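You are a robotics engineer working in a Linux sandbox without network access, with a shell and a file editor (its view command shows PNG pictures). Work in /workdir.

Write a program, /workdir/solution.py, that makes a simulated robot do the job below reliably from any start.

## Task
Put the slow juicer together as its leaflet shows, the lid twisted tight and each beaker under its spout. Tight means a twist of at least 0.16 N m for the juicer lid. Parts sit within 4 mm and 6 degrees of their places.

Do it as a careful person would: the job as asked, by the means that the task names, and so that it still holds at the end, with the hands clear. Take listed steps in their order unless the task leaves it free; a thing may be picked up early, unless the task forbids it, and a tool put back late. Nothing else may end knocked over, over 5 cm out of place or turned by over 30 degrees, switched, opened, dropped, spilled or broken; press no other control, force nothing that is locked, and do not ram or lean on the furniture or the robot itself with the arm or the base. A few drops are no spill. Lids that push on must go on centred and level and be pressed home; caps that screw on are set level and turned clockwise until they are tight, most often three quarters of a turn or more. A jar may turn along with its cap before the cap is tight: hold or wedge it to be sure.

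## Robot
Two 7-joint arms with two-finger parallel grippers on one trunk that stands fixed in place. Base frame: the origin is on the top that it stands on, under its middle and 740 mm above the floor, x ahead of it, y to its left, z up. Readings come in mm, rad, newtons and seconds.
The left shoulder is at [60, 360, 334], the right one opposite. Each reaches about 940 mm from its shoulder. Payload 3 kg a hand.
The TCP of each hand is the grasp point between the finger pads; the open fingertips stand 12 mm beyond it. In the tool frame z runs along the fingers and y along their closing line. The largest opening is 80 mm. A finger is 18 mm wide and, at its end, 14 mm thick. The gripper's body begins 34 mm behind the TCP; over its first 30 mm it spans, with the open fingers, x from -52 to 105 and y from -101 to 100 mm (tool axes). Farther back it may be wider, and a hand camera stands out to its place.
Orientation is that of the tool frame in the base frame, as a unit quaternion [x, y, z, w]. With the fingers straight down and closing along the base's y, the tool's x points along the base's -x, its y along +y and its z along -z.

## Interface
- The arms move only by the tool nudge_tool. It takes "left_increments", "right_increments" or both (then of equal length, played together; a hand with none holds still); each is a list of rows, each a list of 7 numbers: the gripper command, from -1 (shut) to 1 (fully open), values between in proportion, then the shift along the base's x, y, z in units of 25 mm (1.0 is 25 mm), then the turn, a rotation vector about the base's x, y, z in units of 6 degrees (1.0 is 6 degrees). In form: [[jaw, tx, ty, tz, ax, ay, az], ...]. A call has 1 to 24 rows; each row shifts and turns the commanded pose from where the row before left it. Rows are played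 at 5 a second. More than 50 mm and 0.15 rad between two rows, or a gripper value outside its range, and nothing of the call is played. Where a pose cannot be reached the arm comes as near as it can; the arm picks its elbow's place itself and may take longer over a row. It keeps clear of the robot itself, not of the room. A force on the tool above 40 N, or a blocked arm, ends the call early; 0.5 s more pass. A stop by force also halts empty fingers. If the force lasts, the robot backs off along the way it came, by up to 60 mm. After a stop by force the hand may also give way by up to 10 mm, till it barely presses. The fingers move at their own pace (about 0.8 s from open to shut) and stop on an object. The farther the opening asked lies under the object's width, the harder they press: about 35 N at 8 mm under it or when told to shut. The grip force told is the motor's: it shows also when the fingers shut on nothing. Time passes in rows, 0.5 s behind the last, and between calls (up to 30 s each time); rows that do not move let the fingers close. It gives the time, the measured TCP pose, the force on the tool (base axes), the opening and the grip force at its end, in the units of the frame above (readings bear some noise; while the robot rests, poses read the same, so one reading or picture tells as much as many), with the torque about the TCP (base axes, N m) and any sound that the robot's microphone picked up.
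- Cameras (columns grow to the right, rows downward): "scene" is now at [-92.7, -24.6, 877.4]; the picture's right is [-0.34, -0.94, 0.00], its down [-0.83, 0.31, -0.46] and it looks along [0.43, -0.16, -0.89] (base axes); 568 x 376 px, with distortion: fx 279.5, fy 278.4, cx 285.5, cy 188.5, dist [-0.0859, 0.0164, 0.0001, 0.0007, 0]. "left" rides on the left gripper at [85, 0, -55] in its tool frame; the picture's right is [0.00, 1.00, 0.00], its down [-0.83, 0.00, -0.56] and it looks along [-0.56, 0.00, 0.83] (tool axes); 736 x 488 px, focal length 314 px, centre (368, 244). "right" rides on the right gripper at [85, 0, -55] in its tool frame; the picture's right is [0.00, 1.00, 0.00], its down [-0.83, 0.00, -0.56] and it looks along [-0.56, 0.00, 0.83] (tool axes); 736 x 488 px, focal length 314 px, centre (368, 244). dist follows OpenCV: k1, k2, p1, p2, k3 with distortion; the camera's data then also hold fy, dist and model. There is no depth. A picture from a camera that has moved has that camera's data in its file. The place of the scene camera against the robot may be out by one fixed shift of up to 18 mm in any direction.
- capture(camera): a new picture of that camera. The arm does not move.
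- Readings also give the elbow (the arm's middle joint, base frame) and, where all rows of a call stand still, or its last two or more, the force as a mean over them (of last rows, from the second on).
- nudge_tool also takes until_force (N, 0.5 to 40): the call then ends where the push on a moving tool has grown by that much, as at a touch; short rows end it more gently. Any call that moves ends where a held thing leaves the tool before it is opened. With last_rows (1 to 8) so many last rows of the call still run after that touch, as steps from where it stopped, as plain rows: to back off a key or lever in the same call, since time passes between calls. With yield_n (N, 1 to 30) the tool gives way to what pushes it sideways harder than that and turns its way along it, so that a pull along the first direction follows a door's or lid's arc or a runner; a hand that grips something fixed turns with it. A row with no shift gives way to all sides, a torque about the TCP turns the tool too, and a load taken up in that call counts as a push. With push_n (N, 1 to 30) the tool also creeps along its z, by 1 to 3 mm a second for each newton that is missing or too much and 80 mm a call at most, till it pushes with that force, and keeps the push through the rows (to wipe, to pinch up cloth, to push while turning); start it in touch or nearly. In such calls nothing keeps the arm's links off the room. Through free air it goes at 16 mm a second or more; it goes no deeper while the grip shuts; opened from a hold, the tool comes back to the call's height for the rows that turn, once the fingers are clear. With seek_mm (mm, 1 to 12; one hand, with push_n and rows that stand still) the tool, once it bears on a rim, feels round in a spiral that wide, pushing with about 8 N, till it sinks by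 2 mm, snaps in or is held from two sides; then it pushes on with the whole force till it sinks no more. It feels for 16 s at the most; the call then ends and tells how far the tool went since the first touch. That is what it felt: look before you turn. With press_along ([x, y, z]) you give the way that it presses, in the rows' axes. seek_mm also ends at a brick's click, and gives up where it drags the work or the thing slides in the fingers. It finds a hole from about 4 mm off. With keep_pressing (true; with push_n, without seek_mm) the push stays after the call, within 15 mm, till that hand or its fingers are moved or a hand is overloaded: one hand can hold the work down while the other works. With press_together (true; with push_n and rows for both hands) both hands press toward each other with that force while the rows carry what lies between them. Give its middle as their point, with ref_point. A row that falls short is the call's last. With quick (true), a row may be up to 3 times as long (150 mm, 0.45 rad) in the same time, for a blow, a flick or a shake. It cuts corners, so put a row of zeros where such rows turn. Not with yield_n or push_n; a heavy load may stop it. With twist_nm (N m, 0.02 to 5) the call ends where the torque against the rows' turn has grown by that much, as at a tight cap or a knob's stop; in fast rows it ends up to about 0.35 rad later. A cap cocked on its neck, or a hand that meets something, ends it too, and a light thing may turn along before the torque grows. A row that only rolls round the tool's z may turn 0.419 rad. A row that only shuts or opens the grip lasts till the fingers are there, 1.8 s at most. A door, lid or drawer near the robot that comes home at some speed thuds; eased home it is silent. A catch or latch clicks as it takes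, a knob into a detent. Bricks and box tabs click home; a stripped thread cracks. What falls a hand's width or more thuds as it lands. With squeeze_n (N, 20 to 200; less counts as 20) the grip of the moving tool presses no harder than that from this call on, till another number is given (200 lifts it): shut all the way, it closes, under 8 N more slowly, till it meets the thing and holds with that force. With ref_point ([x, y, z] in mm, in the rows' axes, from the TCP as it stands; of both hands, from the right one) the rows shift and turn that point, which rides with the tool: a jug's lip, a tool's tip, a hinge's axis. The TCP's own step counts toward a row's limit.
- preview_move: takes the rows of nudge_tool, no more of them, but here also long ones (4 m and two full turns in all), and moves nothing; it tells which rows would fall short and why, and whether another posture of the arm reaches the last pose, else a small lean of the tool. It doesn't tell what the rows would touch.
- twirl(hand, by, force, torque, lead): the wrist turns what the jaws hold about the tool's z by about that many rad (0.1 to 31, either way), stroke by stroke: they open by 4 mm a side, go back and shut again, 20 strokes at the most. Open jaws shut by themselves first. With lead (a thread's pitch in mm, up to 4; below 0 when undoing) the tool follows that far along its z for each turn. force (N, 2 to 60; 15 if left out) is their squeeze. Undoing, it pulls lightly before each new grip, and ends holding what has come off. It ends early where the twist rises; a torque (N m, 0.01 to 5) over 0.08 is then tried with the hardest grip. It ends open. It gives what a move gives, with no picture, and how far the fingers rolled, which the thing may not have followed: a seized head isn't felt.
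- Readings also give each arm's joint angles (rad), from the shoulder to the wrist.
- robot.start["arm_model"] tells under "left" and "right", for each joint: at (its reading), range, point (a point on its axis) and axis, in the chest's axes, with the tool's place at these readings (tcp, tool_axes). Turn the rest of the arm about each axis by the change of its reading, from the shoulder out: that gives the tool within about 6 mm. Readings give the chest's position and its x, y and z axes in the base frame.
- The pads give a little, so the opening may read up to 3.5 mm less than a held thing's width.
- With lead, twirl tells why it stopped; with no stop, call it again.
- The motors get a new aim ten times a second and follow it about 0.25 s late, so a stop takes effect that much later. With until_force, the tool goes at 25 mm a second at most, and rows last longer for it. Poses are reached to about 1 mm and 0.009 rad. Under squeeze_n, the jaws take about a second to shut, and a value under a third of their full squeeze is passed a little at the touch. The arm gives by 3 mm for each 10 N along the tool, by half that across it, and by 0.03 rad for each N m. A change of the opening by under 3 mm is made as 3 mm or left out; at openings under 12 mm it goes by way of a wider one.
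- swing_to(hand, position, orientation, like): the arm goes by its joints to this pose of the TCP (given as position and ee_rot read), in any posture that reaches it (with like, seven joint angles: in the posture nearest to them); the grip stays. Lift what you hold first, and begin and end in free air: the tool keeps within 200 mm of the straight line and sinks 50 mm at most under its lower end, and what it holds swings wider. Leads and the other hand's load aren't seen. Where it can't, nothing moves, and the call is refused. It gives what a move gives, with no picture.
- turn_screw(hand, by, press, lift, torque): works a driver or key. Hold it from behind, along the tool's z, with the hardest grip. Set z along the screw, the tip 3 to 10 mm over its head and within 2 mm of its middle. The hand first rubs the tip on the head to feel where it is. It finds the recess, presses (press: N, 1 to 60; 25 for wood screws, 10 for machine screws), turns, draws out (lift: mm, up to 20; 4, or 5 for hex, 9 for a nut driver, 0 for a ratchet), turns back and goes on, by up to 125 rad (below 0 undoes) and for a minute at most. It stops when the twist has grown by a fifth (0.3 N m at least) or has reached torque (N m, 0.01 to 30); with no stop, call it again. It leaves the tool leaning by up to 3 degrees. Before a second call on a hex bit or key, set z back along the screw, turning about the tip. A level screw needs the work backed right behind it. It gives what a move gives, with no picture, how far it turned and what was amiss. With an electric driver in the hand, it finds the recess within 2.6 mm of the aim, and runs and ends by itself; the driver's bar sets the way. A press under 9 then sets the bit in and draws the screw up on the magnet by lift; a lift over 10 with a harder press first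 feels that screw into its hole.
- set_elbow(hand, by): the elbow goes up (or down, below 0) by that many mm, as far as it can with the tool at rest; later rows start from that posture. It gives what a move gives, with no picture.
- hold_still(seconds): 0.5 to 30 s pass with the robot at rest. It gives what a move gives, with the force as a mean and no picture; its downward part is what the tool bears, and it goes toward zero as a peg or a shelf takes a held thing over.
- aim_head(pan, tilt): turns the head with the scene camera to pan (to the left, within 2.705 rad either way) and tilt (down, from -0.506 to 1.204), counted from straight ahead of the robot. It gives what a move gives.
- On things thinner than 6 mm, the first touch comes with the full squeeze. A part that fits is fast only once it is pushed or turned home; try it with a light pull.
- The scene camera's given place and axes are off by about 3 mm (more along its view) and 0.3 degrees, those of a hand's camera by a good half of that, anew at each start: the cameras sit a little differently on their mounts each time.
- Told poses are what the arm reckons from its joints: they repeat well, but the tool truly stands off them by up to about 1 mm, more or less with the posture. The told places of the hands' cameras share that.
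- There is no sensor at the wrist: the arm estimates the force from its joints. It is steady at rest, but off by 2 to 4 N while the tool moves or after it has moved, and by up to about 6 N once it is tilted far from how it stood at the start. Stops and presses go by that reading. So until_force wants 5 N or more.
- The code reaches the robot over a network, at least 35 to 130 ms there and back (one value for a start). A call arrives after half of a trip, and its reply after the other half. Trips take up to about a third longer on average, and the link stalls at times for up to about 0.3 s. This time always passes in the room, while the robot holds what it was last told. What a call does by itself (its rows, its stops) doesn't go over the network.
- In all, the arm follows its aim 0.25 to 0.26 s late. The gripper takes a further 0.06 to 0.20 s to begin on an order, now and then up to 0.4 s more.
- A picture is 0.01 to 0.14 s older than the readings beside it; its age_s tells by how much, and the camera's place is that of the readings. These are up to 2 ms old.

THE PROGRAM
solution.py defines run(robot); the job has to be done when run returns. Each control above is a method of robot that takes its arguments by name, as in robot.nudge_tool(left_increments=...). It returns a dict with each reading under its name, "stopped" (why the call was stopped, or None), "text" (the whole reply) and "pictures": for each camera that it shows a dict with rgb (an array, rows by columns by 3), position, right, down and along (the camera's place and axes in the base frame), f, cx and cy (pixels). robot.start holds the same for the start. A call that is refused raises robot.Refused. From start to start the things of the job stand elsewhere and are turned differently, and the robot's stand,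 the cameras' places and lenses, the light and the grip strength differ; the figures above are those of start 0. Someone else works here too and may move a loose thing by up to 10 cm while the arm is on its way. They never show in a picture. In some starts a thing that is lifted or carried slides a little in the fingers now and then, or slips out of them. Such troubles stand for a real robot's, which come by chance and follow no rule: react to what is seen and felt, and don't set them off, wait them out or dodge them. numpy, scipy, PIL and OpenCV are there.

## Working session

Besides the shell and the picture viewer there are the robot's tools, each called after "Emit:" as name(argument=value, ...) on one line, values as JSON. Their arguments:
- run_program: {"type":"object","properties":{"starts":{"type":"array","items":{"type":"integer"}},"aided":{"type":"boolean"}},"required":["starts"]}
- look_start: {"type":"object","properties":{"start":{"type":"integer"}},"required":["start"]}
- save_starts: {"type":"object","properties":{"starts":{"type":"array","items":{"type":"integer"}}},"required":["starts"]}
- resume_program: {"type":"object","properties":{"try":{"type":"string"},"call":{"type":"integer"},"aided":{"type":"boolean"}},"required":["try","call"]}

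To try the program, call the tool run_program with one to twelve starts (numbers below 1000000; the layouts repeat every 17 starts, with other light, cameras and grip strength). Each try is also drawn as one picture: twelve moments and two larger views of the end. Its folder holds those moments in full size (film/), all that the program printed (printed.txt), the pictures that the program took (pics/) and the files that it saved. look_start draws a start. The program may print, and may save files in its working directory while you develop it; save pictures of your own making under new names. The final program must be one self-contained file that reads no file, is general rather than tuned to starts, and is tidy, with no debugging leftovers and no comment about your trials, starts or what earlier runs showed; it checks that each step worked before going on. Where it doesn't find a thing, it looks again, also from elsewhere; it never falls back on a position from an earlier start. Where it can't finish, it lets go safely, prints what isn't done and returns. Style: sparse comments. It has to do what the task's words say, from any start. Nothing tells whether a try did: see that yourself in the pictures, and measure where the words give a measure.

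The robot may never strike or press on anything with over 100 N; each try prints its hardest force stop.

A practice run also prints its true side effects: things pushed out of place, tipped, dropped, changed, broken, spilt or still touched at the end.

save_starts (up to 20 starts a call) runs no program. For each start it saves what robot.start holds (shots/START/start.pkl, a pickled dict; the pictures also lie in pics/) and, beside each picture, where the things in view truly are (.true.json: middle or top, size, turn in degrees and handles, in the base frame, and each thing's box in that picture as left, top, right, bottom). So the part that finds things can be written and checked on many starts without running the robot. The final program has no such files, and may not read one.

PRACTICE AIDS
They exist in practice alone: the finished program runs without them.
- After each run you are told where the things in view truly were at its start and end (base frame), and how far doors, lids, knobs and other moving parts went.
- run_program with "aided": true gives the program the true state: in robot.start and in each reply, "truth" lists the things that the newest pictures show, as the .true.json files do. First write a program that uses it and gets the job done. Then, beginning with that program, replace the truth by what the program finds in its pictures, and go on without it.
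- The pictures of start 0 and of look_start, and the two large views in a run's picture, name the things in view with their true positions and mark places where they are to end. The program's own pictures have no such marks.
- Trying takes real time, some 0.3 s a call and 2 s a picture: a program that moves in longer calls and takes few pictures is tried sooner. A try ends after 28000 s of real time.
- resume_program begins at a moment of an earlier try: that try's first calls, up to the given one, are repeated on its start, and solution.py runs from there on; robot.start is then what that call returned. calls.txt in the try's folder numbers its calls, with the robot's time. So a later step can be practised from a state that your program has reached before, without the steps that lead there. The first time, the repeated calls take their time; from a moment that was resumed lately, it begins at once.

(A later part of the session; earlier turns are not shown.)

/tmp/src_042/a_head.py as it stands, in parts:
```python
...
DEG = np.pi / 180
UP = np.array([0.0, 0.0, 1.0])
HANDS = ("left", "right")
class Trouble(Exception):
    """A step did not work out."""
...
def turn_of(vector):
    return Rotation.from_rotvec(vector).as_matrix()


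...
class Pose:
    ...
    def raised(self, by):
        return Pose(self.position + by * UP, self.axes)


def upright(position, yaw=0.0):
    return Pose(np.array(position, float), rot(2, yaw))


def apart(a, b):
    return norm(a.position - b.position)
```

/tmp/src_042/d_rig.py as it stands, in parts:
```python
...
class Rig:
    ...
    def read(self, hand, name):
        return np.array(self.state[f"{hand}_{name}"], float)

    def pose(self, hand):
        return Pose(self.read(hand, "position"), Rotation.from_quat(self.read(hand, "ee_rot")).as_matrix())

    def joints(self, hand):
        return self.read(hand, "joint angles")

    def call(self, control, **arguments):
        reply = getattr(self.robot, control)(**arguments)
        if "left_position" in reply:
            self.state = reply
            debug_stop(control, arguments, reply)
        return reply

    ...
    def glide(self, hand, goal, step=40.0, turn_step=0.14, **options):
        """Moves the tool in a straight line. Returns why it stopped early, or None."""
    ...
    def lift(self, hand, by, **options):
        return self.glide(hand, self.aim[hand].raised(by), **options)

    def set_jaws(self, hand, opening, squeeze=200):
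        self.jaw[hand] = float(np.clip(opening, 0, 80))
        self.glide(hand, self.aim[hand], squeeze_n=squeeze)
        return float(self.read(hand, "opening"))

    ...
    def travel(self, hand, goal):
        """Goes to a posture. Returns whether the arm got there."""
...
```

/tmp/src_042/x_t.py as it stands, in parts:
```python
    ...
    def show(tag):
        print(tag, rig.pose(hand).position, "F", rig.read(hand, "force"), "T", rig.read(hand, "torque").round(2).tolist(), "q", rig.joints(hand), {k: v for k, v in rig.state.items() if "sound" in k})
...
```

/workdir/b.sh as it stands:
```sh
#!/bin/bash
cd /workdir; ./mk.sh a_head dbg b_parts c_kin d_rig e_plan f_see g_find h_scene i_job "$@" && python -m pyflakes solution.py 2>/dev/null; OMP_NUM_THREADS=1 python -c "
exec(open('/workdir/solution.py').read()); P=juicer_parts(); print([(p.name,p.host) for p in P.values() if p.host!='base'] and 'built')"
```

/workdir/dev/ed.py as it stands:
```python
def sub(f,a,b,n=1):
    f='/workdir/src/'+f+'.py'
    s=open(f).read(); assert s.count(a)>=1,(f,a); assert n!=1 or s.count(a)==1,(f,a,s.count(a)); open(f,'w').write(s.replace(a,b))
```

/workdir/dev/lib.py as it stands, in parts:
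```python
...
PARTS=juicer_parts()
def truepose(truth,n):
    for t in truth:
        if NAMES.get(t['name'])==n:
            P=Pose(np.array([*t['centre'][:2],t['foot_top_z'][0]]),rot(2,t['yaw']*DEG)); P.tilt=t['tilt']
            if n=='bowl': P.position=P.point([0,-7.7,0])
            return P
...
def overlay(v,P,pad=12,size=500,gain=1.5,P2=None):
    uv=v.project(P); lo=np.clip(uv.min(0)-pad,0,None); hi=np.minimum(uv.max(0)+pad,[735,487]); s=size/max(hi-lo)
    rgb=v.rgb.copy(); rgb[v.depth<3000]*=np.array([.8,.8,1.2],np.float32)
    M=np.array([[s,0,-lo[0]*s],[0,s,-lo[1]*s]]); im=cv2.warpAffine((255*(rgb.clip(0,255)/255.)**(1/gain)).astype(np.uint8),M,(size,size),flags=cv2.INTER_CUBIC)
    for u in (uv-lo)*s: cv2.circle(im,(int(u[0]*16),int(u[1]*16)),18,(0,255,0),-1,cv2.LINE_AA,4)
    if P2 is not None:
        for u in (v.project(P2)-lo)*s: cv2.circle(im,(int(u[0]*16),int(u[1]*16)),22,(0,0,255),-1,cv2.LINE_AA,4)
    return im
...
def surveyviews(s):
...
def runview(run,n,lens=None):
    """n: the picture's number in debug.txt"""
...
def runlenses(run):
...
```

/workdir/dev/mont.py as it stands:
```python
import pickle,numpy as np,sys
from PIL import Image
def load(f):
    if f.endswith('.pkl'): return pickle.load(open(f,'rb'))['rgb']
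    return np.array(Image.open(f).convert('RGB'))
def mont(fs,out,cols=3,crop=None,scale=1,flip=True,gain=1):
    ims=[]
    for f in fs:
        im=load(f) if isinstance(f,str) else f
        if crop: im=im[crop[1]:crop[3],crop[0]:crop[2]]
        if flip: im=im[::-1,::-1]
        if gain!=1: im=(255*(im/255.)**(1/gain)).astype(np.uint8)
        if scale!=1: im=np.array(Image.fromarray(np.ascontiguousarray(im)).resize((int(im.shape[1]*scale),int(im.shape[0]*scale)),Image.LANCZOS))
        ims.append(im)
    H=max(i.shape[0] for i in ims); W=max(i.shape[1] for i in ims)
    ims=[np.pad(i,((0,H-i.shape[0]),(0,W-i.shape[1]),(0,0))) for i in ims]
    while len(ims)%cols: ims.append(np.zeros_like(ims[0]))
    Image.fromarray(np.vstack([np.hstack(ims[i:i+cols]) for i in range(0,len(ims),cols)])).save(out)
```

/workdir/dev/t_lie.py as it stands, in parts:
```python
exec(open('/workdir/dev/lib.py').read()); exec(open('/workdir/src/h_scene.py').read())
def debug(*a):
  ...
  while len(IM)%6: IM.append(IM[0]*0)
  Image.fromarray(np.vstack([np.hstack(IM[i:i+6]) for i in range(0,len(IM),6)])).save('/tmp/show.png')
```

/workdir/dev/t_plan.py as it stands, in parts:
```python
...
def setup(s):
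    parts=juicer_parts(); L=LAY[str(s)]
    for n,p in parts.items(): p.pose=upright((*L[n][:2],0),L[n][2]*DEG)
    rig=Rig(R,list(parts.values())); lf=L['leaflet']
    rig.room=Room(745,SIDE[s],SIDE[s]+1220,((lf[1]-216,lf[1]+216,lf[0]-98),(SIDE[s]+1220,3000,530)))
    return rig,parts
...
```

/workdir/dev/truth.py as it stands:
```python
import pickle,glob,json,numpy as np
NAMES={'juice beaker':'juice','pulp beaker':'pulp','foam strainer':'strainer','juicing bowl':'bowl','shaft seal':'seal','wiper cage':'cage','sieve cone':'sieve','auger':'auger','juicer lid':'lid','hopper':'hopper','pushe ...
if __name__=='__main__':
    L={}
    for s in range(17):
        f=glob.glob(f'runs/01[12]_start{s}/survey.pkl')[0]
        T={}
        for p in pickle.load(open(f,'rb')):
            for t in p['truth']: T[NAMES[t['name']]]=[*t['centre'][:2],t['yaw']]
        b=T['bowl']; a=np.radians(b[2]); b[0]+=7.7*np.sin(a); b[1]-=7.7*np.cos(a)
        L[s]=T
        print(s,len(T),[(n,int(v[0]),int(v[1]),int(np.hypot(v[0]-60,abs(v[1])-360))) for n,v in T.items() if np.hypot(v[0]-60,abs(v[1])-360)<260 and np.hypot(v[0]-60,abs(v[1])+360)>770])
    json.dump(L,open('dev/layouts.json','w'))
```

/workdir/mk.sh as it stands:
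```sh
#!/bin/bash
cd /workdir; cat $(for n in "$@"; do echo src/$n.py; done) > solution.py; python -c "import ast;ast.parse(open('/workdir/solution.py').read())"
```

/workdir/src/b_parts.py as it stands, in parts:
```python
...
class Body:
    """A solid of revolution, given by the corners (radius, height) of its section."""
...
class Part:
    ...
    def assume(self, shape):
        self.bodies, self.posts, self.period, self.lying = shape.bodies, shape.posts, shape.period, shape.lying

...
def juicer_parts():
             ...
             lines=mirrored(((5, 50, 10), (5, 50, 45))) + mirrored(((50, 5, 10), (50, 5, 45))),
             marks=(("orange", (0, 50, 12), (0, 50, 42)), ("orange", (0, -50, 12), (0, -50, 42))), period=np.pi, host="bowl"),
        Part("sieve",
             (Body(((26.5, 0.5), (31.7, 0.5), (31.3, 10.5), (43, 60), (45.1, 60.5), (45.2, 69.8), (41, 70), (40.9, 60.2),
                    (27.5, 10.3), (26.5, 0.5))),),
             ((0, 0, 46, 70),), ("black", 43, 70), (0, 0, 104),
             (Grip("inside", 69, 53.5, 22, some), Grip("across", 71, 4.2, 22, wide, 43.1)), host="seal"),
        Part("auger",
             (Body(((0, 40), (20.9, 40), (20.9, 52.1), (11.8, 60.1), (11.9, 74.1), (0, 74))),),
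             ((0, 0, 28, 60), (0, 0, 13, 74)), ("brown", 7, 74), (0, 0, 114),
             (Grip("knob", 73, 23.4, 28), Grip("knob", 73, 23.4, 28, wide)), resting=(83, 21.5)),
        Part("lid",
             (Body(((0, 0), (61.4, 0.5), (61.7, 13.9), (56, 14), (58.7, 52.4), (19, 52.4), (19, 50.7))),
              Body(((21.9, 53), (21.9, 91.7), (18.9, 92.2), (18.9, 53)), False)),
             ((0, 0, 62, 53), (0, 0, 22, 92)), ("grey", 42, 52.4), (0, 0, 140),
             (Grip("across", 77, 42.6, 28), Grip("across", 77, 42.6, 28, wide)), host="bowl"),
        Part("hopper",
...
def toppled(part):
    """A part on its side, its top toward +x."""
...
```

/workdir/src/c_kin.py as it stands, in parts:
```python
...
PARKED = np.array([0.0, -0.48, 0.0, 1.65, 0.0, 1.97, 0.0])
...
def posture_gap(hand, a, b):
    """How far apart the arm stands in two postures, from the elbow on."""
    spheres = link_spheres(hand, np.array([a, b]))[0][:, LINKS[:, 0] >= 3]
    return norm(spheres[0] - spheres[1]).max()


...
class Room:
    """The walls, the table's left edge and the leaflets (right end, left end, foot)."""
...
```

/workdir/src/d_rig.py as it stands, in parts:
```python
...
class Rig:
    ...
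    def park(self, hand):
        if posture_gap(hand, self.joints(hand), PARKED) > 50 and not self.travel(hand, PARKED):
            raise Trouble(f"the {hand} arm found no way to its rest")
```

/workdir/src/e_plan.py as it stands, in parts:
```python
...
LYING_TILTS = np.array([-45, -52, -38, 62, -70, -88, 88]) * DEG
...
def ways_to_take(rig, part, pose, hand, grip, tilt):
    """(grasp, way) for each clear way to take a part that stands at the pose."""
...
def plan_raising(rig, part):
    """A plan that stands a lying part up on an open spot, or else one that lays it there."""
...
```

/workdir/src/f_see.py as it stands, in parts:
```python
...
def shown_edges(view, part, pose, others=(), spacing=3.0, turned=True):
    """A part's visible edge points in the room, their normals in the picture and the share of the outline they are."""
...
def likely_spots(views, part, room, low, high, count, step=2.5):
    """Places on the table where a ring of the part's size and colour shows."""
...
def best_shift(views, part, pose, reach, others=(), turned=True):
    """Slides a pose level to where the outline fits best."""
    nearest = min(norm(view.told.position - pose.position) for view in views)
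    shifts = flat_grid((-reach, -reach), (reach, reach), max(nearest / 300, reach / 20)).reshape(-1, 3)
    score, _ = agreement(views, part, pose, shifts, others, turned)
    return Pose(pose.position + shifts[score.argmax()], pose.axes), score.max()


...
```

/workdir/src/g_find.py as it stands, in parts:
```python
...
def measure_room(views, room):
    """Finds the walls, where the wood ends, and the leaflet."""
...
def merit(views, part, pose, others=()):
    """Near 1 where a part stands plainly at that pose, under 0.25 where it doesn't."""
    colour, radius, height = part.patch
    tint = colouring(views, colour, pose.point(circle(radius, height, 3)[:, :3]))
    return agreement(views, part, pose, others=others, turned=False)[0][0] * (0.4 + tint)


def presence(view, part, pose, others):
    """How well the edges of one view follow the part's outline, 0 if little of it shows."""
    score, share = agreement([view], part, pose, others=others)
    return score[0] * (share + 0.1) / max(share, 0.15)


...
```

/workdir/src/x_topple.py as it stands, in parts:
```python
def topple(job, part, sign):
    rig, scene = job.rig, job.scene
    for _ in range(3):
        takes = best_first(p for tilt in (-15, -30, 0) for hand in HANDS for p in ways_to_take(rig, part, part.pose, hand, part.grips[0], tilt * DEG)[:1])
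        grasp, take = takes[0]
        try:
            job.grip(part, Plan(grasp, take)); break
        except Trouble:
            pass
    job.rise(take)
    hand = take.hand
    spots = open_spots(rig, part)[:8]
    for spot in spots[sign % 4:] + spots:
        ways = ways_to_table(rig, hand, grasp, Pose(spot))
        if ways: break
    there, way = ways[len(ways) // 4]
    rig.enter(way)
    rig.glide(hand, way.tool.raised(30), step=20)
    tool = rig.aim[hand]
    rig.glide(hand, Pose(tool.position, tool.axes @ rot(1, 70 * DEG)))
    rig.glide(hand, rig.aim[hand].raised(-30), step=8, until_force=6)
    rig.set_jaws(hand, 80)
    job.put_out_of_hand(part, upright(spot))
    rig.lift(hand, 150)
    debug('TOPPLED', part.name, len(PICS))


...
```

```bash
cd /workdir && for r in 046_start5 046_start9; do echo == $r; grep -v "stays\|seated\|twist\|lowered\|survey\|spot base\|calibr\|strainer\|bowl\|seal\|cage\|sieve\| lid\|hopper\|^closed\|base hardly" runs/$r/debug.txt | cut -c1-150 | uniq | awk '!/no route/ || !s++' | grep -v "TROUBLE pusher the right" ; done
```

```text
== 046_start5
  19 spot juice err [-1.   0.4 -0. ] 0.58
  20 spot juice err [-1.3  0.6 -0. ] 0.55
  21 stands juice err [-1.4  0.6 -0. ] 0.43
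TOPPLED juice 21
PLAN juice left 1 0.0 1.09 [  0.   0. 140.] [ 450. -122.    0.] 135.3
MOVED juice [ 210. -272.    0.] [ 219.  -270.5    0. ] 0.51
  22 spot juice err [-1.1  0.8  0. ] 0.51
  23 spot juice err [-0.5  0.9 -0. ] 0.51
  24 stands juice err [-0.4  0.5 -0. ] 0.48
  25 hold juice err [-0.5  1.1 -1.1] tilt 2 lean 1.7 0.45 [-2.4  2.  -0.6]
  26 hold juice err [-0.4 -0.1 -0.6] 0.44 [-0.7  0.5  1.9]
put down juice -1.05
PLAN juice right 0 0.0 0.6 [  0.   0. 140.] None 176.1
  27 spot juice err [ 0.3 -0.3  0. ] 0.43
  28 spot juice err [ 0.4 -0.5  0. ] 0.4
  29 stands juice err [ 0.3 -0.6  0. ] 0.38
  30 hold juice err [ 0.3 -0.6 -0.7] 0.3 [-0.3  0.2 -0. ]
  31 hold juice err [ 1.2  0.2 -0.6] 0.5 [ 1.  -0.5  0.1]
  32 hold juice err [ 0.7 -0.5 -0.3] 0.59 [-0.8  0.3 -0.1]
PLACE juice [-0.8  0.5  0. ] 0.0 0.0 off ('truly', array([-0.9,  1.5,  0. ]), 110.0)
  34 spot pulp err [-1.3  0.1  0. ] 0.82
  35 spot pulp err [-1.   0.3  0. ] 0.74
  36 stands pulp err [-1.4 -0.1  0. ] 0.64
TOPPLED pulp 36
PLAN pulp left 0 -15.0 1.12 [  0.   0. 140.] None 270.2
MOVED pulp [ 210. -272.    0.] [ 270.3 -287.6    0. ] 0.64
  37 spot pulp err [-1.1 -0.4  0. ] 0.64
TROUBLE pulp it has been moved
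PLAN pulp left 0 0.0 1.14 [  0.   0. 140.] None 274.2
  38 spot pulp err [-0.3  0.1 -0. ] 0.63
  39 spot pulp err [-0.3  0.2 -0. ] 0.64
  40 stands pulp err [ 0.2  0.2 -0. ] 0.55
  41 hold pulp err [ 0.3  0.6 -0.8] 0.7 [-0.2  0.1  0. ]
  42 hold pulp err [-0.9  0.1 -0.8] 0.68 [-1.4 -0.2 -0.3]
  43 hold pulp err [-0.6  0.1 -0.4] 0.68 [ 0.5 -0.2  0.5]
PLACE pulp [ 0.5 -0.3 -0. ] 0.0 0.0 off ('truly', array([ 0.9, -1.5,  0. ]), 100.0)
  52 spot auger err [-1.4 -0.6 -0. ] 0.19
  80 spot auger err [ 0.1 -0.8 -0. ] 0.62
  81 spot auger err [ 0.  -0.7 -0. ] 0.62
  82 stands auger err [-0.1 -0.8 -0. ] 0.56
TOPPLED auger 82
PLAN auger left 0 0.0 0.88 [  0.   0. 140.] None 576.2
  83 spot auger err [-62.  35.  11.] tilt 84 0.07
TROUBLE auger it is not where it was seen
offer auger True [ 541.8 -128.2    0. ] 87.23 0.23
offer auger True [ 541.5 -128.     0. ] 86.92 0.27
  86 found auger err [-0.5 -1.  11. ] yaw 100.92 tilt 84 True
PLAN auger left 0 -21.0 1.46 [  0.   0. 140.] [ 360. -122.    0.] 600.5
  87 spot auger err [ 0.2 -0.2 11. ] yaw 101.53 tilt 84 0.51
  88 spot auger err [-0.3  0.5 11. ] yaw 100.96 tilt 84 0.45
  89 stands auger err [ 0.2  0.4 11. ] yaw 100.96 tilt 84 0.77
  90 hold auger err [-0.   0.8 10.3] yaw 100.21 tilt 84 0.55 [-0.7 -0.4 -0. ]
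  91 hold auger err [-1.9  1.   1.2] tilt 1 0.68 [-1.5  1.5  1.3]
put down auger 0.02
PLAN auger left 0 0.0 0.88 [  0.   0. 140.] None 647.5
  92 spot auger err [-0.8 -0.1  0. ] 0.64
  93 spot auger err [-0.5 -0.3  0. ] 0.53
  94 stands auger err [-0.4 -0.2  0. ] 0.65
  95 hold auger err [-0.2  0.  -0.3] 0.53 [-0.8  0.9 -0.4]
  96 hold auger err [-0.9 -0.2 -0.3] 0.45 [-0.3  0.6 -0.9]
  97 hold auger err [-0.5 -0.1 -0.4] 0.46 [0.2 0.  0.9]
PLACE auger [ 0. -0.  0.] 0.0 0.0 off ('truly', array([ 1., -0.,  0.]), -60.0)
  113 spot pusher err [-0.1 -0.6 -0. ] 0.75
  114 spot pusher err [-0.1 -0.9 -0. ] 0.66
  115 stands pusher err [ 0.  -0.7 -0. ] 0.65
TOPPLED pusher 115
PLAN pusher left 0 0.0 0.78 [  0.   0. 140.] None 843.5
no route right [0.3 0.9 0.4 1.1 0.2 2.3 0.5] [ 0.  -0.5  0.   1.6  0.   2.   0. ]
PLAN pusher left 0 0.0 0.78 [  0.   0. 140.] None 843.5
PLAN pusher left 0 0.0 0.78 [  0.   0. 140.] None 843.5
PLAN pusher left 0 0.0 0.78 [  0.   0. 140.] None 843.5
PLAN pusher left 0 0.0 0.78 [  0.   0. 140.] None 843.5
PLAN pusher left 0 0.0 0.78 [  0.   0. 140.] None 843.5
PLAN pusher left 0 0.0 0.78 [  0.   0. 140.] None 843.5
PLAN pusher left 0 0.0 0.78 [  0.   0. 140.] None 843.5
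PLAN pusher left 0 0.0 0.78 [  0.   0. 140.] None 843.5
PLAN pusher left 0 0.0 0.78 [  0.   0. 140.] None 843.5
PLAN pusher left 0 0.0 0.78 [  0.   0. 140.] None 843.5
PLAN pusher left 0 0.0 0.78 [  0.   0. 140.] None 843.5
== 046_start9
  19 spot juice err [-0.1 -0.8  0. ] 0.51
MOVED juice [452.9 450.2   0. ] [436.  537.6   0. ] 0.49
  20 spot juice err [-0.3 -0.5 -0. ] 0.49
  21 spot juice err [-0.6 -0.1 -0. ] 0.46
  22 spot juice err [-0.9  0.  -0. ] 0.57
  23 stands juice err [-0.9  0.4 -0. ] 0.51
TOPPLED juice 23
PLAN juice right 0 0.0 0.63 [  0.   0. 140.] None 152.1
MOVED juice [ 600. -204.    0.] [ 611.  -166.4    0. ] 0.54
  24 spot juice err [-0.3 -0.2  0. ] 0.54
TROUBLE juice it has been moved
PLAN juice right 0 0.0 0.68 [  0.   0. 140.] None 162.2
  25 spot juice err [-0.4 -0.4 -0. ] 0.56
  26 spot juice err [-0.6 -0.1 -0. ] 0.67
  27 stands juice err [-0.7 -0.2 -0. ] 0.67
  28 hold juice err [-0.4  0.2 -0.1] 0.52 [ 0.1 -0.  -0.6]
  29 hold juice err [ 0.4 -0.1 -0.1] 0.48 [0.7 0.1 0.7]
  30 hold juice err [0.3 0.2 0.1] 0.65 [-0.2 -0.2 -0.2]
PLACE juice [-0.6  0.5 -0. ] 0.0 0.0 off ('truly', array([-1.,  1.,  0.]), -104.0)
  32 spot pulp err [ 0.2 -0.2 -0. ] 0.73
  33 spot pulp err [ 0.5 -0.5 -0. ] 0.73
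  34 stands pulp err [ 0.1 -0.9 -0. ] 0.62
TOPPLED pulp 34
PLAN pulp left 0 0.0 1.04 [  0.   0. 140.] None 241.1
  35 spot pulp err [ 8.  1. 11.] tilt 88 0.08
TROUBLE pulp it is not where it was seen
offer pulp True [ 502.6 -174.9   -0. ] -179.46 0.63
  37 found pulp err [ 0.6  0.1 11. ] yaw 95.54 tilt 88 True
PLAN pulp left 0 -26.0 3.05 [  0.   0. 140.] [ 450. -294.    0.] 256.5
  38 spot pulp err [ 1.4 -0.8 11. ] yaw 95.35 tilt 88 0.64
  39 spot pulp err [ 1.3 -0.9 11. ] yaw 95.11 tilt 88 0.7
  40 stands pulp err [ 1.  -0.7 11. ] yaw 95.11 tilt 88 0.6
  41 hold pulp err [-2.3 -0.7  7.9] yaw 93.64 tilt 88 lean 5.59 0.51 [-2.7 -0.8 -3.3]
  42 hold pulp err [0.8 3.5 0.7] tilt 6 lean 6.03 0.65 [1.8 6.4 1.4]
put down pulp 1.61
PLAN pulp left 0 0.0 1.2 [  0.   0. 140.] None 301.8
  43 spot pulp err [-0.3  0.3 -0. ] 0.59
  44 spot pulp err [-0.2  0.8 -0. ] 0.56
  45 stands pulp err [ 0.3  0.8 -0. ] 0.58
  46 hold pulp err [-0.2 -0.3 -0.1] 0.66 [ 1.  -0.5 -0.5]
  47 hold pulp err [ 0.4 -0.1 -0.6] 0.67 [-0.1 -0.   0.5]
  48 hold pulp err [ 0.4  0.2 -0.5] 0.68 [-0.1  0.2 -0.1]
PLACE pulp [-0.8 -0.7  0. ] 0.0 0.0 off ('truly', array([-1., -1.,  0.]), 169.0)
  85 spot auger err [-0.2 -0.2  0. ] 0.58
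  86 spot auger err [-0.  -0.3 -0. ] 0.59
  87 stands auger err [ 0.5 -0.6 -0. ] 0.53
TOPPLED auger 87
PLAN auger left 0 0.0 0.88 [  0.   0. 140.] None 587.4
  88 spot auger err [  2. -19.  11.] tilt 83 0.05
TROUBLE auger it is not where it was seen
offer auger True [178.4 -95.6  -0. ] -157.27 0.31
  90 found auger err [ 0.4 -0.6 11. ] yaw 140.73 tilt 83 True
PLAN auger left 0 -5.0 1.84 [  0.   0. 140.] [180.   6.   0.] 602.8
  91 spot auger err [-0.1 -0.7 11. ] yaw 140.28 tilt 83 0.48
  92 spot auger err [ 0.1 -1.1 11. ] yaw 139.62 tilt 83 0.41
  93 stands auger err [ 1.  -1.2 11. ] yaw 139.62 tilt 83 0.22
  94 spot auger err [ 0.1 -1.1 11. ] yaw 139.62 tilt 83 0.23
TROUBLE auger it is not where it was seen
offer auger True [178.4 -95.6   0. ] -157.3 0.32
  96 found auger err [ 0.4 -0.6 11. ] yaw 140.7 tilt 83 True
PLAN auger left 0 -5.0 1.84 [  0.   0. 140.] [180.   6.   0.] 628.5
  97 spot auger err [ 0.  -0.8 11. ] yaw 140.36 tilt 83 0.44
  98 spot auger err [ 0.3 -1.2 11. ] yaw 139.55 tilt 83 0.39
  99 stands auger err [ 2.2  0.4 11. ] yaw 139.55 tilt 83 0.22
  100 spot auger err [ 0.3 -1.2 11. ] yaw 139.55 tilt 83 0.18
TROUBLE auger it is not where it was seen
offer auger True [178.3 -95.4  -0. ] -157.01 0.34
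  102 found auger err [ 0.3 -0.4 11. ] yaw 140.99 tilt 83 True
PLAN auger left 0 -5.0 1.88 [  0.   0. 140.] [180.   6.   0.] 654.4
  103 spot auger err [ 0.1 -0.7 11. ] yaw 140.21 tilt 83 0.44
  104 spot auger err [ 0.1 -1.2 11. ] yaw 139.54 tilt 83 0.43
  105 stands auger err [ 0.7 -0.9 11. ] yaw 139.54 tilt 83 0.26
  106 hold auger err [-1.6 -1.   9.2] yaw 140.77 tilt 83 lean 4.03 0.2 [-1.4  0.2 -2.4]
  106 hold auger err [-13.3  -7.2   1.9] yaw 137.66 tilt 83 lean 12.23 0.24 [-13.1  -6.1  -9.6]
TROUBLE auger it slid in the fingers
offer auger True [177.2 -92.6  -0. ] -156.87 0.27
  108 found auger err [ 0.2  0.4 11. ] yaw 118.13 tilt 84 True
PLAN auger left 0 -5.0 2.07 [  0.   0. 140.] [180.   6.   0.] 692.0
  109 spot auger err [ 0.1  0.  11. ] yaw 116.65 tilt 84 0.45
  110 spot auger err [ 0.8 -0.2 11. ] yaw 115.9 tilt 84 0.38
  111 stands auger err [ 3.4  1.4 11. ] yaw 115.9 tilt 84 0.21
  112 spot auger err [ 0.8 -0.2 11. ] yaw 115.9 tilt 84 0.2
TROUBLE auger it is not where it was seen
offer auger True [177.2 -92.8  -0. ] -157.72 0.32
  114 found auger err [ 0.2  0.2 11. ] yaw 117.28 tilt 84 True
PLAN auger left 0 -5.0 2.0 [  0.   0. 140.] [180.   6.   0.] 718.4
  115 spot auger err [ 0.2 -0.2 11. ] yaw 116.72 tilt 84 0.45
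  116 spot auger err [ 0.7 -0.4 11. ] yaw 116.02 tilt 84 0.41
  117 stands auger err [ 1.6 -0.5 11. ] yaw 116.02 tilt 84 0.22
  118 spot auger err [ 0.7 -0.4 11. ] yaw 116.02 tilt 84 0.21
TROUBLE auger it is not where it was seen
offer auger True [177.  -92.9  -0. ] -157.33 0.33
  120 found auger err [-0.   0.1 11. ] yaw 117.67 tilt 84 True
```

```bash
cd /workdir && cat > /tmp/t1.py <<'E'
exec(open('/workdir/dev/lib.py').read())
from PIL import Image
A=PARTS['auger']
V={'now':A.bodies,
 'cone':(Body(((0,0),(18,0),(20.9,52.1),(11.8,60.1),(11.9,74.1),(0,74))),),
 'cone17':(Body(((0,0),(17,0),(20.9,52.1),(11.8,60.1),(11.9,74.1),(0,74))),),
 'cone+40':(Body(((0,0),(18,0),(20.9,40),(20.9,52.1),(11.8,60.1),(11.9,74.1),(0,74))),),
 'fat':(Body(((0,0),(18,0),(25,42),(20.9,45),(20.9,52.1),(11.8,60.1),(11.9,74.1),(0,74))),),}
cases=[('046_start9',(89,90,91,92,93,99,105),(178.4,-95.6),-157.3),('046_start5',(84,85,86,87,88,89),(541.6,-127.5),87),('044_start0',(114,115,116,118,119),(546.5,-558.8),97.5)]
ims=[]
for run,ns,xy,yaw in cases:
    LS=runlenses(run); vs=[runview(run,n,LS[n]) for n in ns]
    for k,b in V.items():
        T=toppled(replace(A,bodies=b)); p=upright((*xy,0),yaw*DEG)
        print(run,k.ljust(8),[round(float(presence(v,T,best_shift([v],T,p,2.5)[0],())),2) for v in vs])
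        if k=='cone' and run=='046_start9': ims=[overlay(v,shown_edges(v,T,p,spacing=3)[0],size=300) for v in vs[:5]]
Image.fromarray(np.hstack(ims)).save('/tmp/show.png')
for run,ns in (('046_start5',(80,81,82,92,93,94)),('046_start9',(85,86,87)),('044_start0',(94,95,96,128,129,130))):
    LS=runlenses(run); vs=[runview(run,n,LS[n]) for n in ns]
    for k,b in V.items():
        T=replace(A,bodies=b)
        print(run,k.ljust(8),[round(float(presence(v,T,best_shift([v],T,truepose(v.truth,'auger'),2.5)[0],())),2) for v in vs])
E
python /tmp/t1.py
```

```text
046_start9 now      [0.35, 0.28, 0.47, 0.41, 0.32, 0.27, 0.36]
046_start9 cone     [0.45, 0.4, 0.43, 0.48, 0.37, 0.34, 0.31]
046_start9 cone17   [0.43, 0.39, 0.41, 0.44, 0.33, 0.28, 0.28]
046_start9 cone+40  [0.38, 0.34, 0.42, 0.46, 0.31, 0.32, 0.3]
046_start9 fat      [0.31, 0.28, 0.3, 0.42, 0.31, 0.33, 0.32]
046_start5 now      [0.26, 0.3, 0.34, 0.53, 0.46, 0.78]
046_start5 cone     [0.38, 0.41, 0.42, 0.37, 0.44, 0.78]
046_start5 cone17   [0.35, 0.35, 0.38, 0.36, 0.45, 0.78]
046_start5 cone+40  [0.35, 0.37, 0.38, 0.39, 0.44, 0.78]
046_start5 fat      [0.27, 0.21, 0.29, 0.38, 0.49, 0.56]
044_start0 now      [0.39, 0.4, 0.59, 0.69, 0.8]
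044_start0 cone     [0.57, 0.41, 0.52, 0.54, 0.8]
044_start0 cone17   [0.55, 0.41, 0.48, 0.55, 0.8]
044_start0 cone+40  [0.5, 0.33, 0.5, 0.55, 0.8]
044_start0 fat      [0.47, 0.36, 0.5, 0.5, 0.65]
046_start5 now      [0.68, 0.62, 0.52, 0.61, 0.55, 0.64]
046_start5 cone     [0.57, 0.52, 0.43, 0.51, 0.46, 0.49]
046_start5 cone17   [0.58, 0.48, 0.41, 0.5, 0.48, 0.51]
046_start5 cone+40  [0.57, 0.51, 0.42, 0.53, 0.46, 0.47]
046_start5 fat      [0.51, 0.48, 0.41, 0.52, 0.51, 0.48]
046_start9 now      [0.57, 0.57, 0.51]
046_start9 cone     [0.54, 0.44, 0.42]
046_start9 cone17   [0.55, 0.44, 0.38]
046_start9 cone+40  [0.54, 0.43, 0.42]
046_start9 fat      [0.56, 0.42, 0.34]
044_start0 now      [0.64, 0.57, 0.68, 0.48, 0.59, 0.56]
044_start0 cone     [0.64, 0.57, 0.68, 0.42, 0.5, 0.49]
044_start0 cone17   [0.64, 0.57, 0.68, 0.42, 0.49, 0.5]
044_start0 cone+40  [0.64, 0.57, 0.68, 0.41, 0.5, 0.43]
044_start0 fat      [0.55, 0.47, 0.55, 0.45, 0.43, 0.43]
```

View /tmp/show.png

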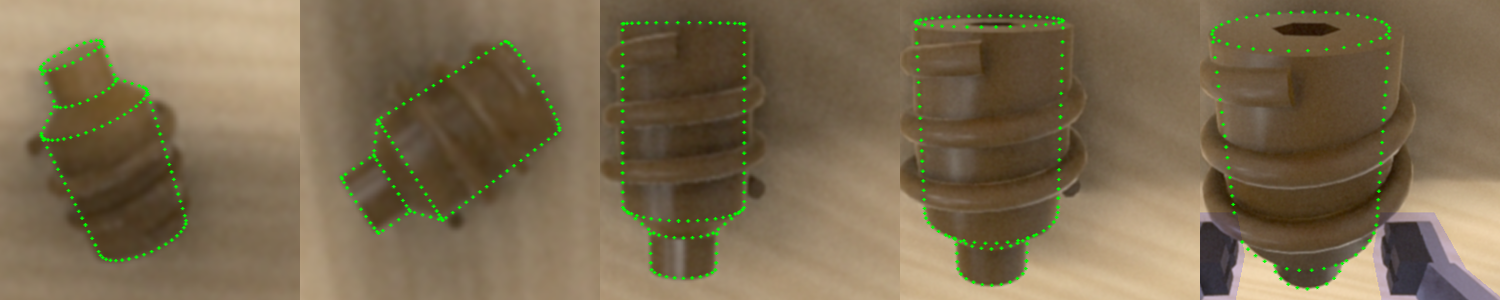

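```bash
cd /workdir && python - <<'E'
s=open('/tmp/t1.py').read()
a=s.index(" 'cone':"); b=s.index("cases=")
s=s[:a]+" **{f'c{r}':(Body(((0,0),(r,0),(20.9,52.1),(11.8,60.1),(11.9,74.1),(0,74))),) for r in (19,19.7,20.3,20.9)}}\n"+s[b:].replace("'cone'","'c20.9'")
open('/tmp/t1.py','w').write(s)
E
python /tmp/t1.py
```

```text
046_start9 now      [0.35, 0.28, 0.47, 0.41, 0.32, 0.27, 0.36]
046_start9 c19      [0.44, 0.41, 0.46, 0.53, 0.44, 0.4, 0.38]
046_start9 c19.7    [0.43, 0.39, 0.48, 0.55, 0.4, 0.35, 0.34]
046_start9 c20.3    [0.43, 0.39, 0.45, 0.51, 0.37, 0.37, 0.32]
046_start9 c20.9    [0.44, 0.38, 0.47, 0.5, 0.3, 0.29, 0.28]
046_start5 now      [0.26, 0.3, 0.34, 0.53, 0.46, 0.78]
046_start5 c19      [0.4, 0.44, 0.43, 0.42, 0.42, 0.78]
046_start5 c19.7    [0.4, 0.44, 0.42, 0.47, 0.42, 0.78]
046_start5 c20.3    [0.4, 0.4, 0.41, 0.5, 0.42, 0.78]
046_start5 c20.9    [0.4, 0.37, 0.37, 0.51, 0.43, 0.78]
044_start0 now      [0.39, 0.4, 0.59, 0.69, 0.8]
044_start0 c19      [0.54, 0.39, 0.59, 0.56, 0.8]
044_start0 c19.7    [0.52, 0.37, 0.62, 0.57, 0.8]
044_start0 c20.3    [0.5, 0.36, 0.58, 0.56, 0.8]
044_start0 c20.9    [0.47, 0.34, 0.53, 0.61, 0.8]
046_start5 now      [0.68, 0.62, 0.52, 0.61, 0.55, 0.64]
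046_start5 c19      [0.57, 0.51, 0.41, 0.51, 0.46, 0.5]
046_start5 c19.7    [0.55, 0.52, 0.45, 0.52, 0.47, 0.55]
046_start5 c20.3    [0.59, 0.52, 0.46, 0.56, 0.47, 0.54]
046_start5 c20.9    [0.59, 0.51, 0.43, 0.59, 0.49, 0.54]
046_start9 now      [0.57, 0.57, 0.51]
046_start9 c19      [0.54, 0.49, 0.45]
046_start9 c19.7    [0.54, 0.5, 0.49]
046_start9 c20.3    [0.56, 0.52, 0.45]
046_start9 c20.9    [0.57, 0.48, 0.42]
044_start0 now      [0.64, 0.57, 0.68, 0.48, 0.59, 0.56]
044_start0 c19      [0.64, 0.57, 0.68, 0.4, 0.5, 0.51]
044_start0 c19.7    [0.64, 0.57, 0.68, 0.42, 0.51, 0.55]
044_start0 c20.3    [0.64, 0.57, 0.68, 0.48, 0.51, 0.52]
044_start0 c20.9    [0.64, 0.57, 0.68, 0.52, 0.49, 0.46]
```

```bash
cd /workdir && cat > /tmp/t2.py <<'E'
exec(open('/workdir/dev/lib.py').read())
A=PARTS['auger']; B=replace(A,bodies=(Body(((0,0),(19.7,0),(20.9,52.1),(11.8,60.1),(11.9,74.1),(0,74))),))
for s in range(17):
    vs,lenses,T=surveyviews(s); room=Room(); measure_room(vs,room)
    lo,hi=np.array([-45,room.side]),np.array([room.front,room.edge]); out=[]
    for M in (A,B):
        off=[]
        for spot in likely_spots(vs,M,room,lo,hi,7):
            p,_=best_shift(vs,M,Pose(spot),7.5,turned=False); off.append((merit(vs,M,p),apart(p,T['auger'])))
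        out.append('%.2f/%.2f e%.1f'%(max([m for m,d in off if d<8],default=0),max([m for m,d in off if d>25],default=0),min(d for m,d in off)))
    print(s,out,flush=True)
E
python /tmp/t2.py
```

```text
0 ['0.46/0.16 e2.3', '0.48/0.07 e2.4']
1 ['0.52/0.15 e0.7', '0.51/0.15 e0.7']
2 ['0.62/0.16 e1.9', '0.59/0.14 e1.9']
3 ['0.63/0.20 e3.3', '0.56/0.17 e3.3']
4 ['0.66/0.17 e1.5', '0.58/0.15 e1.5']
5 ['0.49/0.16 e2.8', '0.48/0.14 e2.8']
6 ['0.33/0.11 e4.1', '0.35/0.08 e4.1']
7 ['0.52/0.10 e1.9', '0.52/0.10 e1.9']
8 ['0.60/0.15 e2.5', '0.56/0.14 e3.4']
9 ['0.45/0.20 e3.2', '0.44/0.14 e3.2']
10 ['0.55/0.14 e1.7', '0.59/0.11 e0.6']
11 ['0.63/0.15 e2.9', '0.54/0.13 e2.9']
12 ['0.49/0.15 e2.9', '0.48/0.13 e2.9']
13 ['0.57/0.25 e1.2', '0.53/0.15 e1.2']
14 ['0.51/0.20 e1.6', '0.47/0.19 e1.6']
15 ['0.55/0.10 e0.5', '0.49/0.07 e0.5']
16 ['0.36/0.18 e1.1', '0.35/0.15 e1.1']
```

```bash
cd /workdir && python - <<'E'
exec(open('/workdir/dev/ed.py').read())
sub('b_parts','((0, 40), (20.9, 40), (20.9, 52.1)','((0, 0), (19.7, 0), (20.9, 52.1)')
sub('d_rig','''        if posture_gap(hand, self.joints(hand), PARKED) > 50 and not self.travel(hand, PARKED):
            raise Trouble(f"the {hand} arm found no way to its rest")
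''','''        """Takes an arm to its rest; where no swing leads there, from higher up and with the tool more upright."""
        for _ in range(3):
            if posture_gap(hand, self.joints(hand), PARKED) < 50 or self.travel(hand, PARKED):
                return
            tool = self.pose(hand).raised(50)
            self.glide(hand, Pose(tool.position, turn_of(0.3 * np.cross(UP, tool.axes[:, 2])) @ tool.axes), until_force=10)
        raise Trouble(f"the {hand} arm found no way to its rest")
''')
s=open('/workdir/src/x_topple.py').read()
s=s.replace("    rig.set_jaws(hand, 80)\n","    rig.set_jaws(hand, 80)\n    rig.call('hold_still', seconds=0.5)\n").replace("    rig.glide(hand, rig.aim[hand].raised(-30), step=8, until_force=6)\n","    rig.glide(hand, rig.aim[hand].raised(-30), step=8, until_force=6)\n    rig.lift(hand, 4)\n")
open('/workdir/src/x_topple.py','w').write(s)
E
python -c "
import numpy as np
from scipy.spatial.transform import Rotation as R
z=np.array([.9,0,-.436]); print(R.from_rotvec(.3*np.cross([0,0,1],z)).apply(z))"
./b.sh x_topple
```

```text
[ 0.7510989  0.        -0.6602624]
built
```

Emit:
run_program(starts=[5,9,12], aided=true)

```text
start 5: the program ran to its end; ended at 879 s after 560 calls; force stops 0; side effects: none; picture: runs/047_start5/film.png
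truly, at the start (base frame, mm): juicer base middle [209.0, 66.0, 67.0], turned 92.0 degrees; juice beaker middle [445.0, 549.0, 38.0], turned 173.0 degrees; foam strainer middle [443.0, 188.0, 12.0], turned 83.0 degrees; pulp beaker middle [256.0, 574.0, 40.0], turned 10.0 degrees; shaft seal middle [527.0, -16.0, 5.0], turned 169.0 degrees; wiper cage middle [220.0, 322.0, 29.0], turned -96.0 degrees; pusher middle [518.0, -246.0, 41.0], turned -9.0 degrees; sieve cone middle [334.0, -194.0, 35.0], turned -108.0 degrees; auger middle [625.0, 29.0, 37.0], turned 108.0 degrees; juicing bowl middle [432.0, 367.0, 25.0], turned -86.0 degrees; hopper middle [356.0, -384.0, 18.0], turned -98.0 degrees; juicer lid middle [402.0, 54.0, 46.0], turned -170.0 degrees; juicer leaflet middle [624.0, 312.0, 133.0], turned -90.0 degrees
truly, at the end (base frame, mm): juicer base middle [209.0, 66.0, 67.0], turned 92.0 degrees; juice beaker middle [204.0, 169.0, 45.0], turned -49.0 degrees; foam strainer middle [204.0, 169.0, 79.0], turned -50.0 degrees; pulp beaker middle [213.0, -35.0, 47.0], turned -162.0 degrees; shaft seal middle [209.0, 67.0, 109.0], turned -53.0 degrees; wiper cage middle [210.0, 67.0, 133.0], turned -87.0 degrees; pusher middle [518.0, -246.0, 41.0], turned -9.0 degrees; sieve cone middle [210.0, 66.0, 139.0], turned -147.0 degrees; auger middle [718.0, -165.0, 26.0], turned -39.0 degrees; juicing bowl middle [202.0, 66.0, 125.0], turned 92.0 degrees; hopper middle [356.0, -384.0, 18.0], turned -98.0 degrees; juicer lid middle [402.0, 54.0, 46.0], turned -170.0 degrees
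juice: it has been moved
pulp: it has been moved
pulp: it is not where it was seen
auger: it is not where it was seen
auger: no grip on it is clear
auger: no grip on it is clear
auger: no grip on it is clear
auger: no grip on it is clear
auger: no grip on it is clear
stopped: the auger could not be put in its place
not in place: auger, lid, hopper, pusher

start 9: the program ran to its end; ended at 867 s after 592 calls; force stops 0; side effects: none; picture: runs/047_start9/film.png
truly, at the start (base frame, mm): juicer base middle [372.0, 15.0, 67.0], turned -90.0 degrees; juice beaker middle [453.0, 451.0, 38.0], turned -166.0 degrees; foam strainer middle [252.0, 244.0, 12.0], turned -64.0 degrees; pulp beaker middle [298.0, 500.0, 40.0], turned 53.0 degrees; shaft seal middle [191.0, 65.0, 5.0], turned 130.0 degrees; wiper cage middle [285.0, 364.0, 29.0], turned -80.0 degrees; pusher middle [334.0, -416.0, 41.0], turned 32.0 degrees; sieve cone middle [175.0, -60.0, 35.0], turned -168.0 degrees; auger middle [183.0, -276.0, 37.0], turned 20.0 degrees; juicing bowl middle [457.0, 280.0, 25.0], turned -90.0 degrees; hopper middle [277.0, -259.0, 18.0], turned 2.0 degrees; juicer lid middle [600.0, -23.0, 46.0], turned 73.0 degrees; juicer leaflet middle [636.0, 285.0, 133.0], turned -90.0 degrees
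truly, at the end (base frame, mm): juicer base middle [372.0, 15.0, 67.0], turned -90.0 degrees; juice beaker middle [372.0, -86.0, 45.0], turned 135.0 degrees; foam strainer middle [373.0, -87.0, 79.0], turned -49.0 degrees; pulp beaker middle [373.0, 117.0, 47.0], turned 159.0 degrees; wiper cage middle [373.0, 14.0, 133.0], turned 91.0 degrees; pusher middle [208.0, 6.0, 23.0], turned -31.0 degrees; sieve cone middle [373.0, 14.0, 139.0], turned 179.0 degrees; auger middle [372.0, 15.0, 151.0], turned -150.0 degrees; juicing bowl middle [381.0, 15.0, 125.0], turned -89.0 degrees; hopper middle [372.0, 14.0, 234.0], turned 66.0 degrees; juicer lid middle [373.0, 14.0, 186.0], turned -16.0 degrees
juice: it has been moved
pulp: it has been moved
auger: it is not where it was seen
pusher: it is not where it was seen
pusher: no grip on it is clear
pusher: no grip on it is clear
pusher: no grip on it is clear
pusher: no grip on it is clear
pusher: no grip on it is clear
stopped: the pusher could not be put in its place
not in place: pusher

start 12: the program ran to its end; ended at 1086 s after 753 calls; force stops 0; side effects: none; picture: runs/047_start12/film.png
truly, at the start (base frame, mm): juicer base middle [381.0, -190.0, 67.0], turned -97.0 degrees; juice beaker middle [429.0, 297.0, 38.0], turned -62.0 degrees; foam strainer middle [112.0, 210.0, 12.0], turned -1.0 degrees; pulp beaker middle [317.0, 355.0, 40.0], turned -62.0 degrees; shaft seal middle [217.0, -44.0, 5.0], turned 10.0 degrees; wiper cage middle [293.0, 119.0, 29.0], turned -88.0 degrees; pusher middle [256.0, -580.0, 41.0], turned 94.0 degrees; sieve cone middle [164.0, -213.0, 35.0], turned -53.0 degrees; auger middle [275.0, -476.0, 37.0], turned 105.0 degrees; juicing bowl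 middle [437.0, 113.0, 25.0], turned -92.0 degrees; hopper middle [551.0, -589.0, 18.0], turned 156.0 degrees; juicer lid middle [409.0, -439.0, 46.0], turned 162.0 degrees; juicer leaflet middle [626.0, 76.0, 133.0], turned -88.0 degrees
truly, at the end (base frame, mm): juicer base middle [381.0, -190.0, 67.0], turned -97.0 degrees; juice beaker middle [368.0, -291.0, 45.0], turned 120.0 degrees; foam strainer middle [369.0, -291.0, 79.0], turned -37.0 degrees; pulp beaker middle [394.0, -89.0, 47.0], turned -127.0 degrees; shaft seal middle [381.0, -190.0, 109.0], turned 48.0 degrees; wiper cage middle [381.0, -189.0, 133.0], turned -97.0 degrees; pusher middle [381.0, -189.0, 231.0], turned 144.0 degrees; sieve cone middle [380.0, -188.0, 139.0], turned -19.0 degrees; auger middle [381.0, -190.0, 151.0], turned 24.0 degrees; juicing bowl middle [389.0, -190.0, 125.0], turned -98.0 degrees; hopper middle [381.0, -189.0, 234.0], turned -103.0 degrees; juicer lid middle [381.0, -189.0, 186.0], turned 94.0 degrees
juice: the arm found no way to it
juice: the arm found no way to it
juice: it is not where it was seen
pulp: it has been moved
auger: it is not where it was seen
pusher: it is not where it was seen
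the juicer is assembled
```

```bash
cd /workdir && grep "offer pusher\|found pusher" runs/047_start9/debug.txt | head -3; grep -n "way barred\|no route\|PLAN juice\|TROUBLE juice\|offer juice\|TOPPLED juice" runs/047_start12/debug.txt | cut -c1-150; cat > /tmp/t3.py <<'E'
exec(open('/workdir/dev/t_plan.py').read().split("if __name__")[0])
rig,P=setup(9)
for n,p in P.items():
    if n not in('base','pusher'): p.pose=P['base'].pose@upright(p.seat)
p=P['pusher']; p.assume(toppled(p))
for yaw in range(0,360,20):
    p.pose=upright((208,6,0),yaw*DEG)
    takes=[(h[0],round(t/DEG),round(w.cost,1)) for h in HANDS for t in LYING_TILTS for g,w in ways_to_take(rig,p,p.pose,h,p.grips[0],t)]
    pl=plan_raising(rig,p)
    print(yaw,takes,pl and pl.stands_it_up)
E
python /tmp/t3.py
```

```text
offer pusher True [208.6   5.7   0. ] 71.81 0.34
  115 found pusher err [ 0.6 -0.3 18. ] yaw 102.81 tilt 83 True
offer pusher True [208.5   5.8  -0. ] 71.82 0.35
30:TOPPLED juice 23
31:PLAN juice left 0 -15.0 0.84 [  0.   0. 140.] None 147.4
32:no route left [ 0.7  0.3  0.9  2.4 -0.6  1.8 -0.2] [ 0.9 -0.4  0.3  2.8  0.2  1.  -3. ]
33:way barred left [179.2  72.8  63.9]
34:TROUBLE juice the arm found no way to it
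35:PLAN juice left 0 -15.0 1.14 [  0.   0. 140.] None 150.1
36:no route left [ 0.7  0.3  0.9  2.4 -0.6  1.8 -0.2] [ 0.5 -0.5  0.6  2.8  0.6  1.  -2.7]
37:way barred left [179.   72.3  63.9]
38:TROUBLE juice the arm found no way to it
39:PLAN juice right 0 0.0 0.87 [  0.   0. 140.] None 154.5
40:no route left [ 0.7  0.3  0.9  2.4 -0.6  1.8 -0.2] [ 0.  -0.5  0.   1.6  0.   2.   0. ]
42:TROUBLE juice it is not where it was seen
43:offer juice True [168.6  78.9   0. ] -122.74 0.3
45:PLAN juice right 0 0.0 1.94 [  0.   0. 140.] [ 570. -288.    0.] 183.9
54:PLAN juice right 0 -26.0 3.18 [  0.   0. 140.] [ 600. -378.    0.] 231.0
60:no route right [-0.1  0.3  0.1  2.   0.3  1.1 -2.5] [-0.3  0.4 -0.   2.   1.1  1.5  0.6]
61:way barred right [ 600.1 -383.6   62.4]
62:no route right [-0.1  0.3  0.1  2.   0.3  1.1 -2.5] [-0.6  0.3  0.3  2.2  1.2  1.2  0.7]
63:way barred right [ 598.7 -383.4   62.4]
64:no route right [-0.1  0.3  0.1  2.   0.3  1.1 -2.5] [-0.3  0.4  0.1  2.1  1.   1.5  0.6]
65:way barred right [ 571.6 -263.4   62.4]
66:no route right [-0.1  0.3  0.1  2.   0.3  1.1 -2.5] [-0.6  0.3  0.4  2.2  1.1  1.2  0.7]
67:way barred right [ 570.1 -263.6   62.4]
68:no route right [-0.1  0.3  0.1  2.   0.3  1.1 -2.5] [ 0.4 -0.1  0.7  2.8 -2.4  0.7 -0.3]
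69:way barred right [325.2   9.1  62.4]
70:no route right [-0.1  0.3  0.1  2.   0.3  1.1 -2.5] [0.1 0.8 0.8 1.8 0.2 1.8 0.7]
71:way barred right [335.4  13.6  62.4]
74:PLAN juice right 0 0.0 1.1 [  0.   0. 140.] None 285.0
0 [('l', -88, np.float64(2.5)), ('r', -88, np.float64(2.5))] False
20 [('l', -88, np.float64(1.7)), ('r', -88, np.float64(1.6))] False
40 [('l', -88, np.float64(5.3)), ('l', 88, np.float64(3.5)), ('r', -88, np.float64(3.6)), ('r', 88, np.float64(3.6))] False
60 [] None
80 [] None
100 [('l', -45, np.float64(3.2)), ('l', -52, np.float64(2.3)), ('l', -38, np.float64(3.6)), ('l', 62, np.float64(2.5)), ('l', -70, np.float64(6.1)), ('l', -88, np.float64(4.7)), ('l', 88, np.float64(4.7)), ('r', -45, np.float64(1.1)), ('r', -52, np.float64(1.1)), ('r', -38, np.float64(2.3)), ('r', 62, np.float64(1.8)), ('r', -70, np.float64(2.7)), ('r', -88, np.float64(4.7)), ('r', 88, np.float64(5.2))] True
120 [('l', 62, np.float64(5.1)), ('l', -70, np.float64(6.6)), ('l', -88, np.float64(1.3)), ('l', 88, np.float64(1.3)), ('r', -45, np.float64(4.4)), ('r', -52, np.float64(4.3)), ('r', 62, np.float64(3.9)), ('r', -70, np.float64(3.0)), ('r', -88, np.float64(1.3)), ('r', 88, np.float64(1.7))] True
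140 [('l', -70, np.float64(5.6)), ('l', -88, np.float64(0.9)), ('l', 88, np.float64(0.9)), ('r', -70, np.float64(2.7)), ('r', -88, np.float64(0.9)), ('r', 88, np.float64(1.0))] False
160 [('l', -70, np.float64(2.1)), ('l', -88, np.float64(1.3)), ('l', 88, np.float64(3.5)), ('r', -70, np.float64(1.2)), ('r', -88, np.float64(1.3)), ('r', 88, np.float64(3.6))] False
180 [('l', -70, np.float64(1.4)), ('l', -88, np.float64(2.8)), ('r', -70, np.float64(1.3)), ('r', -88, np.float64(2.8))] False
200 [('l', -70, np.float64(1.1)), ('l', -88, np.float64(2.0)), ('l', 88, np.float64(4.6)), ('r', -70, np.float64(1.7)), ('r', -88, np.float64(2.0)), ('r', 88, np.float64(4.5))] False
220 [('l', -70, np.float64(2.3)), ('l', -88, np.float64(0.9)), ('l', 88, np.float64(1.0)), ('r', -70, np.float64(3.7)), ('r', -88, np.float64(0.9)), ('r', 88, np.float64(0.9))] False
240 [('l', 62, np.float64(4.4)), ('l', -70, np.float64(3.2)), ('l', -88, np.float64(1.2)), ('l', 88, np.float64(1.6)), ('r', 62, np.float64(6.1)), ('r', -70, np.float64(6.4)), ('r', -88, np.float64(1.2)), ('r', 88, np.float64(1.2))] True
260 [('l', -45, np.float64(1.1)), ('l', -52, np.float64(1.0)), ('l', -38, np.float64(1.6)), ('l', 62, np.float64(1.0)), ('l', -70, np.float64(1.1)), ('l', -88, np.float64(3.4)), ('l', 88, np.float64(4.1)), ('r', -45, np.float64(3.2)), ('r', -52, np.float64(2.2)), ('r', -70, np.float64(4.5)), ('r', -88, np.float64(3.5)), ('r', 88, np.float64(3.4))] True
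280 [('l', -45, np.float64(4.4)), ('l', -52, np.float64(4.9)), ('l', -38, np.float64(3.9)), ('r', -45, np.float64(5.2)), ('r', -52, np.float64(5.7)), ('r', -38, np.float64(4.5))] True
300 [] None
320 [] None
340 [('l', -88, np.float64(1.1)), ('r', -88, np.float64(1.2))] False
```

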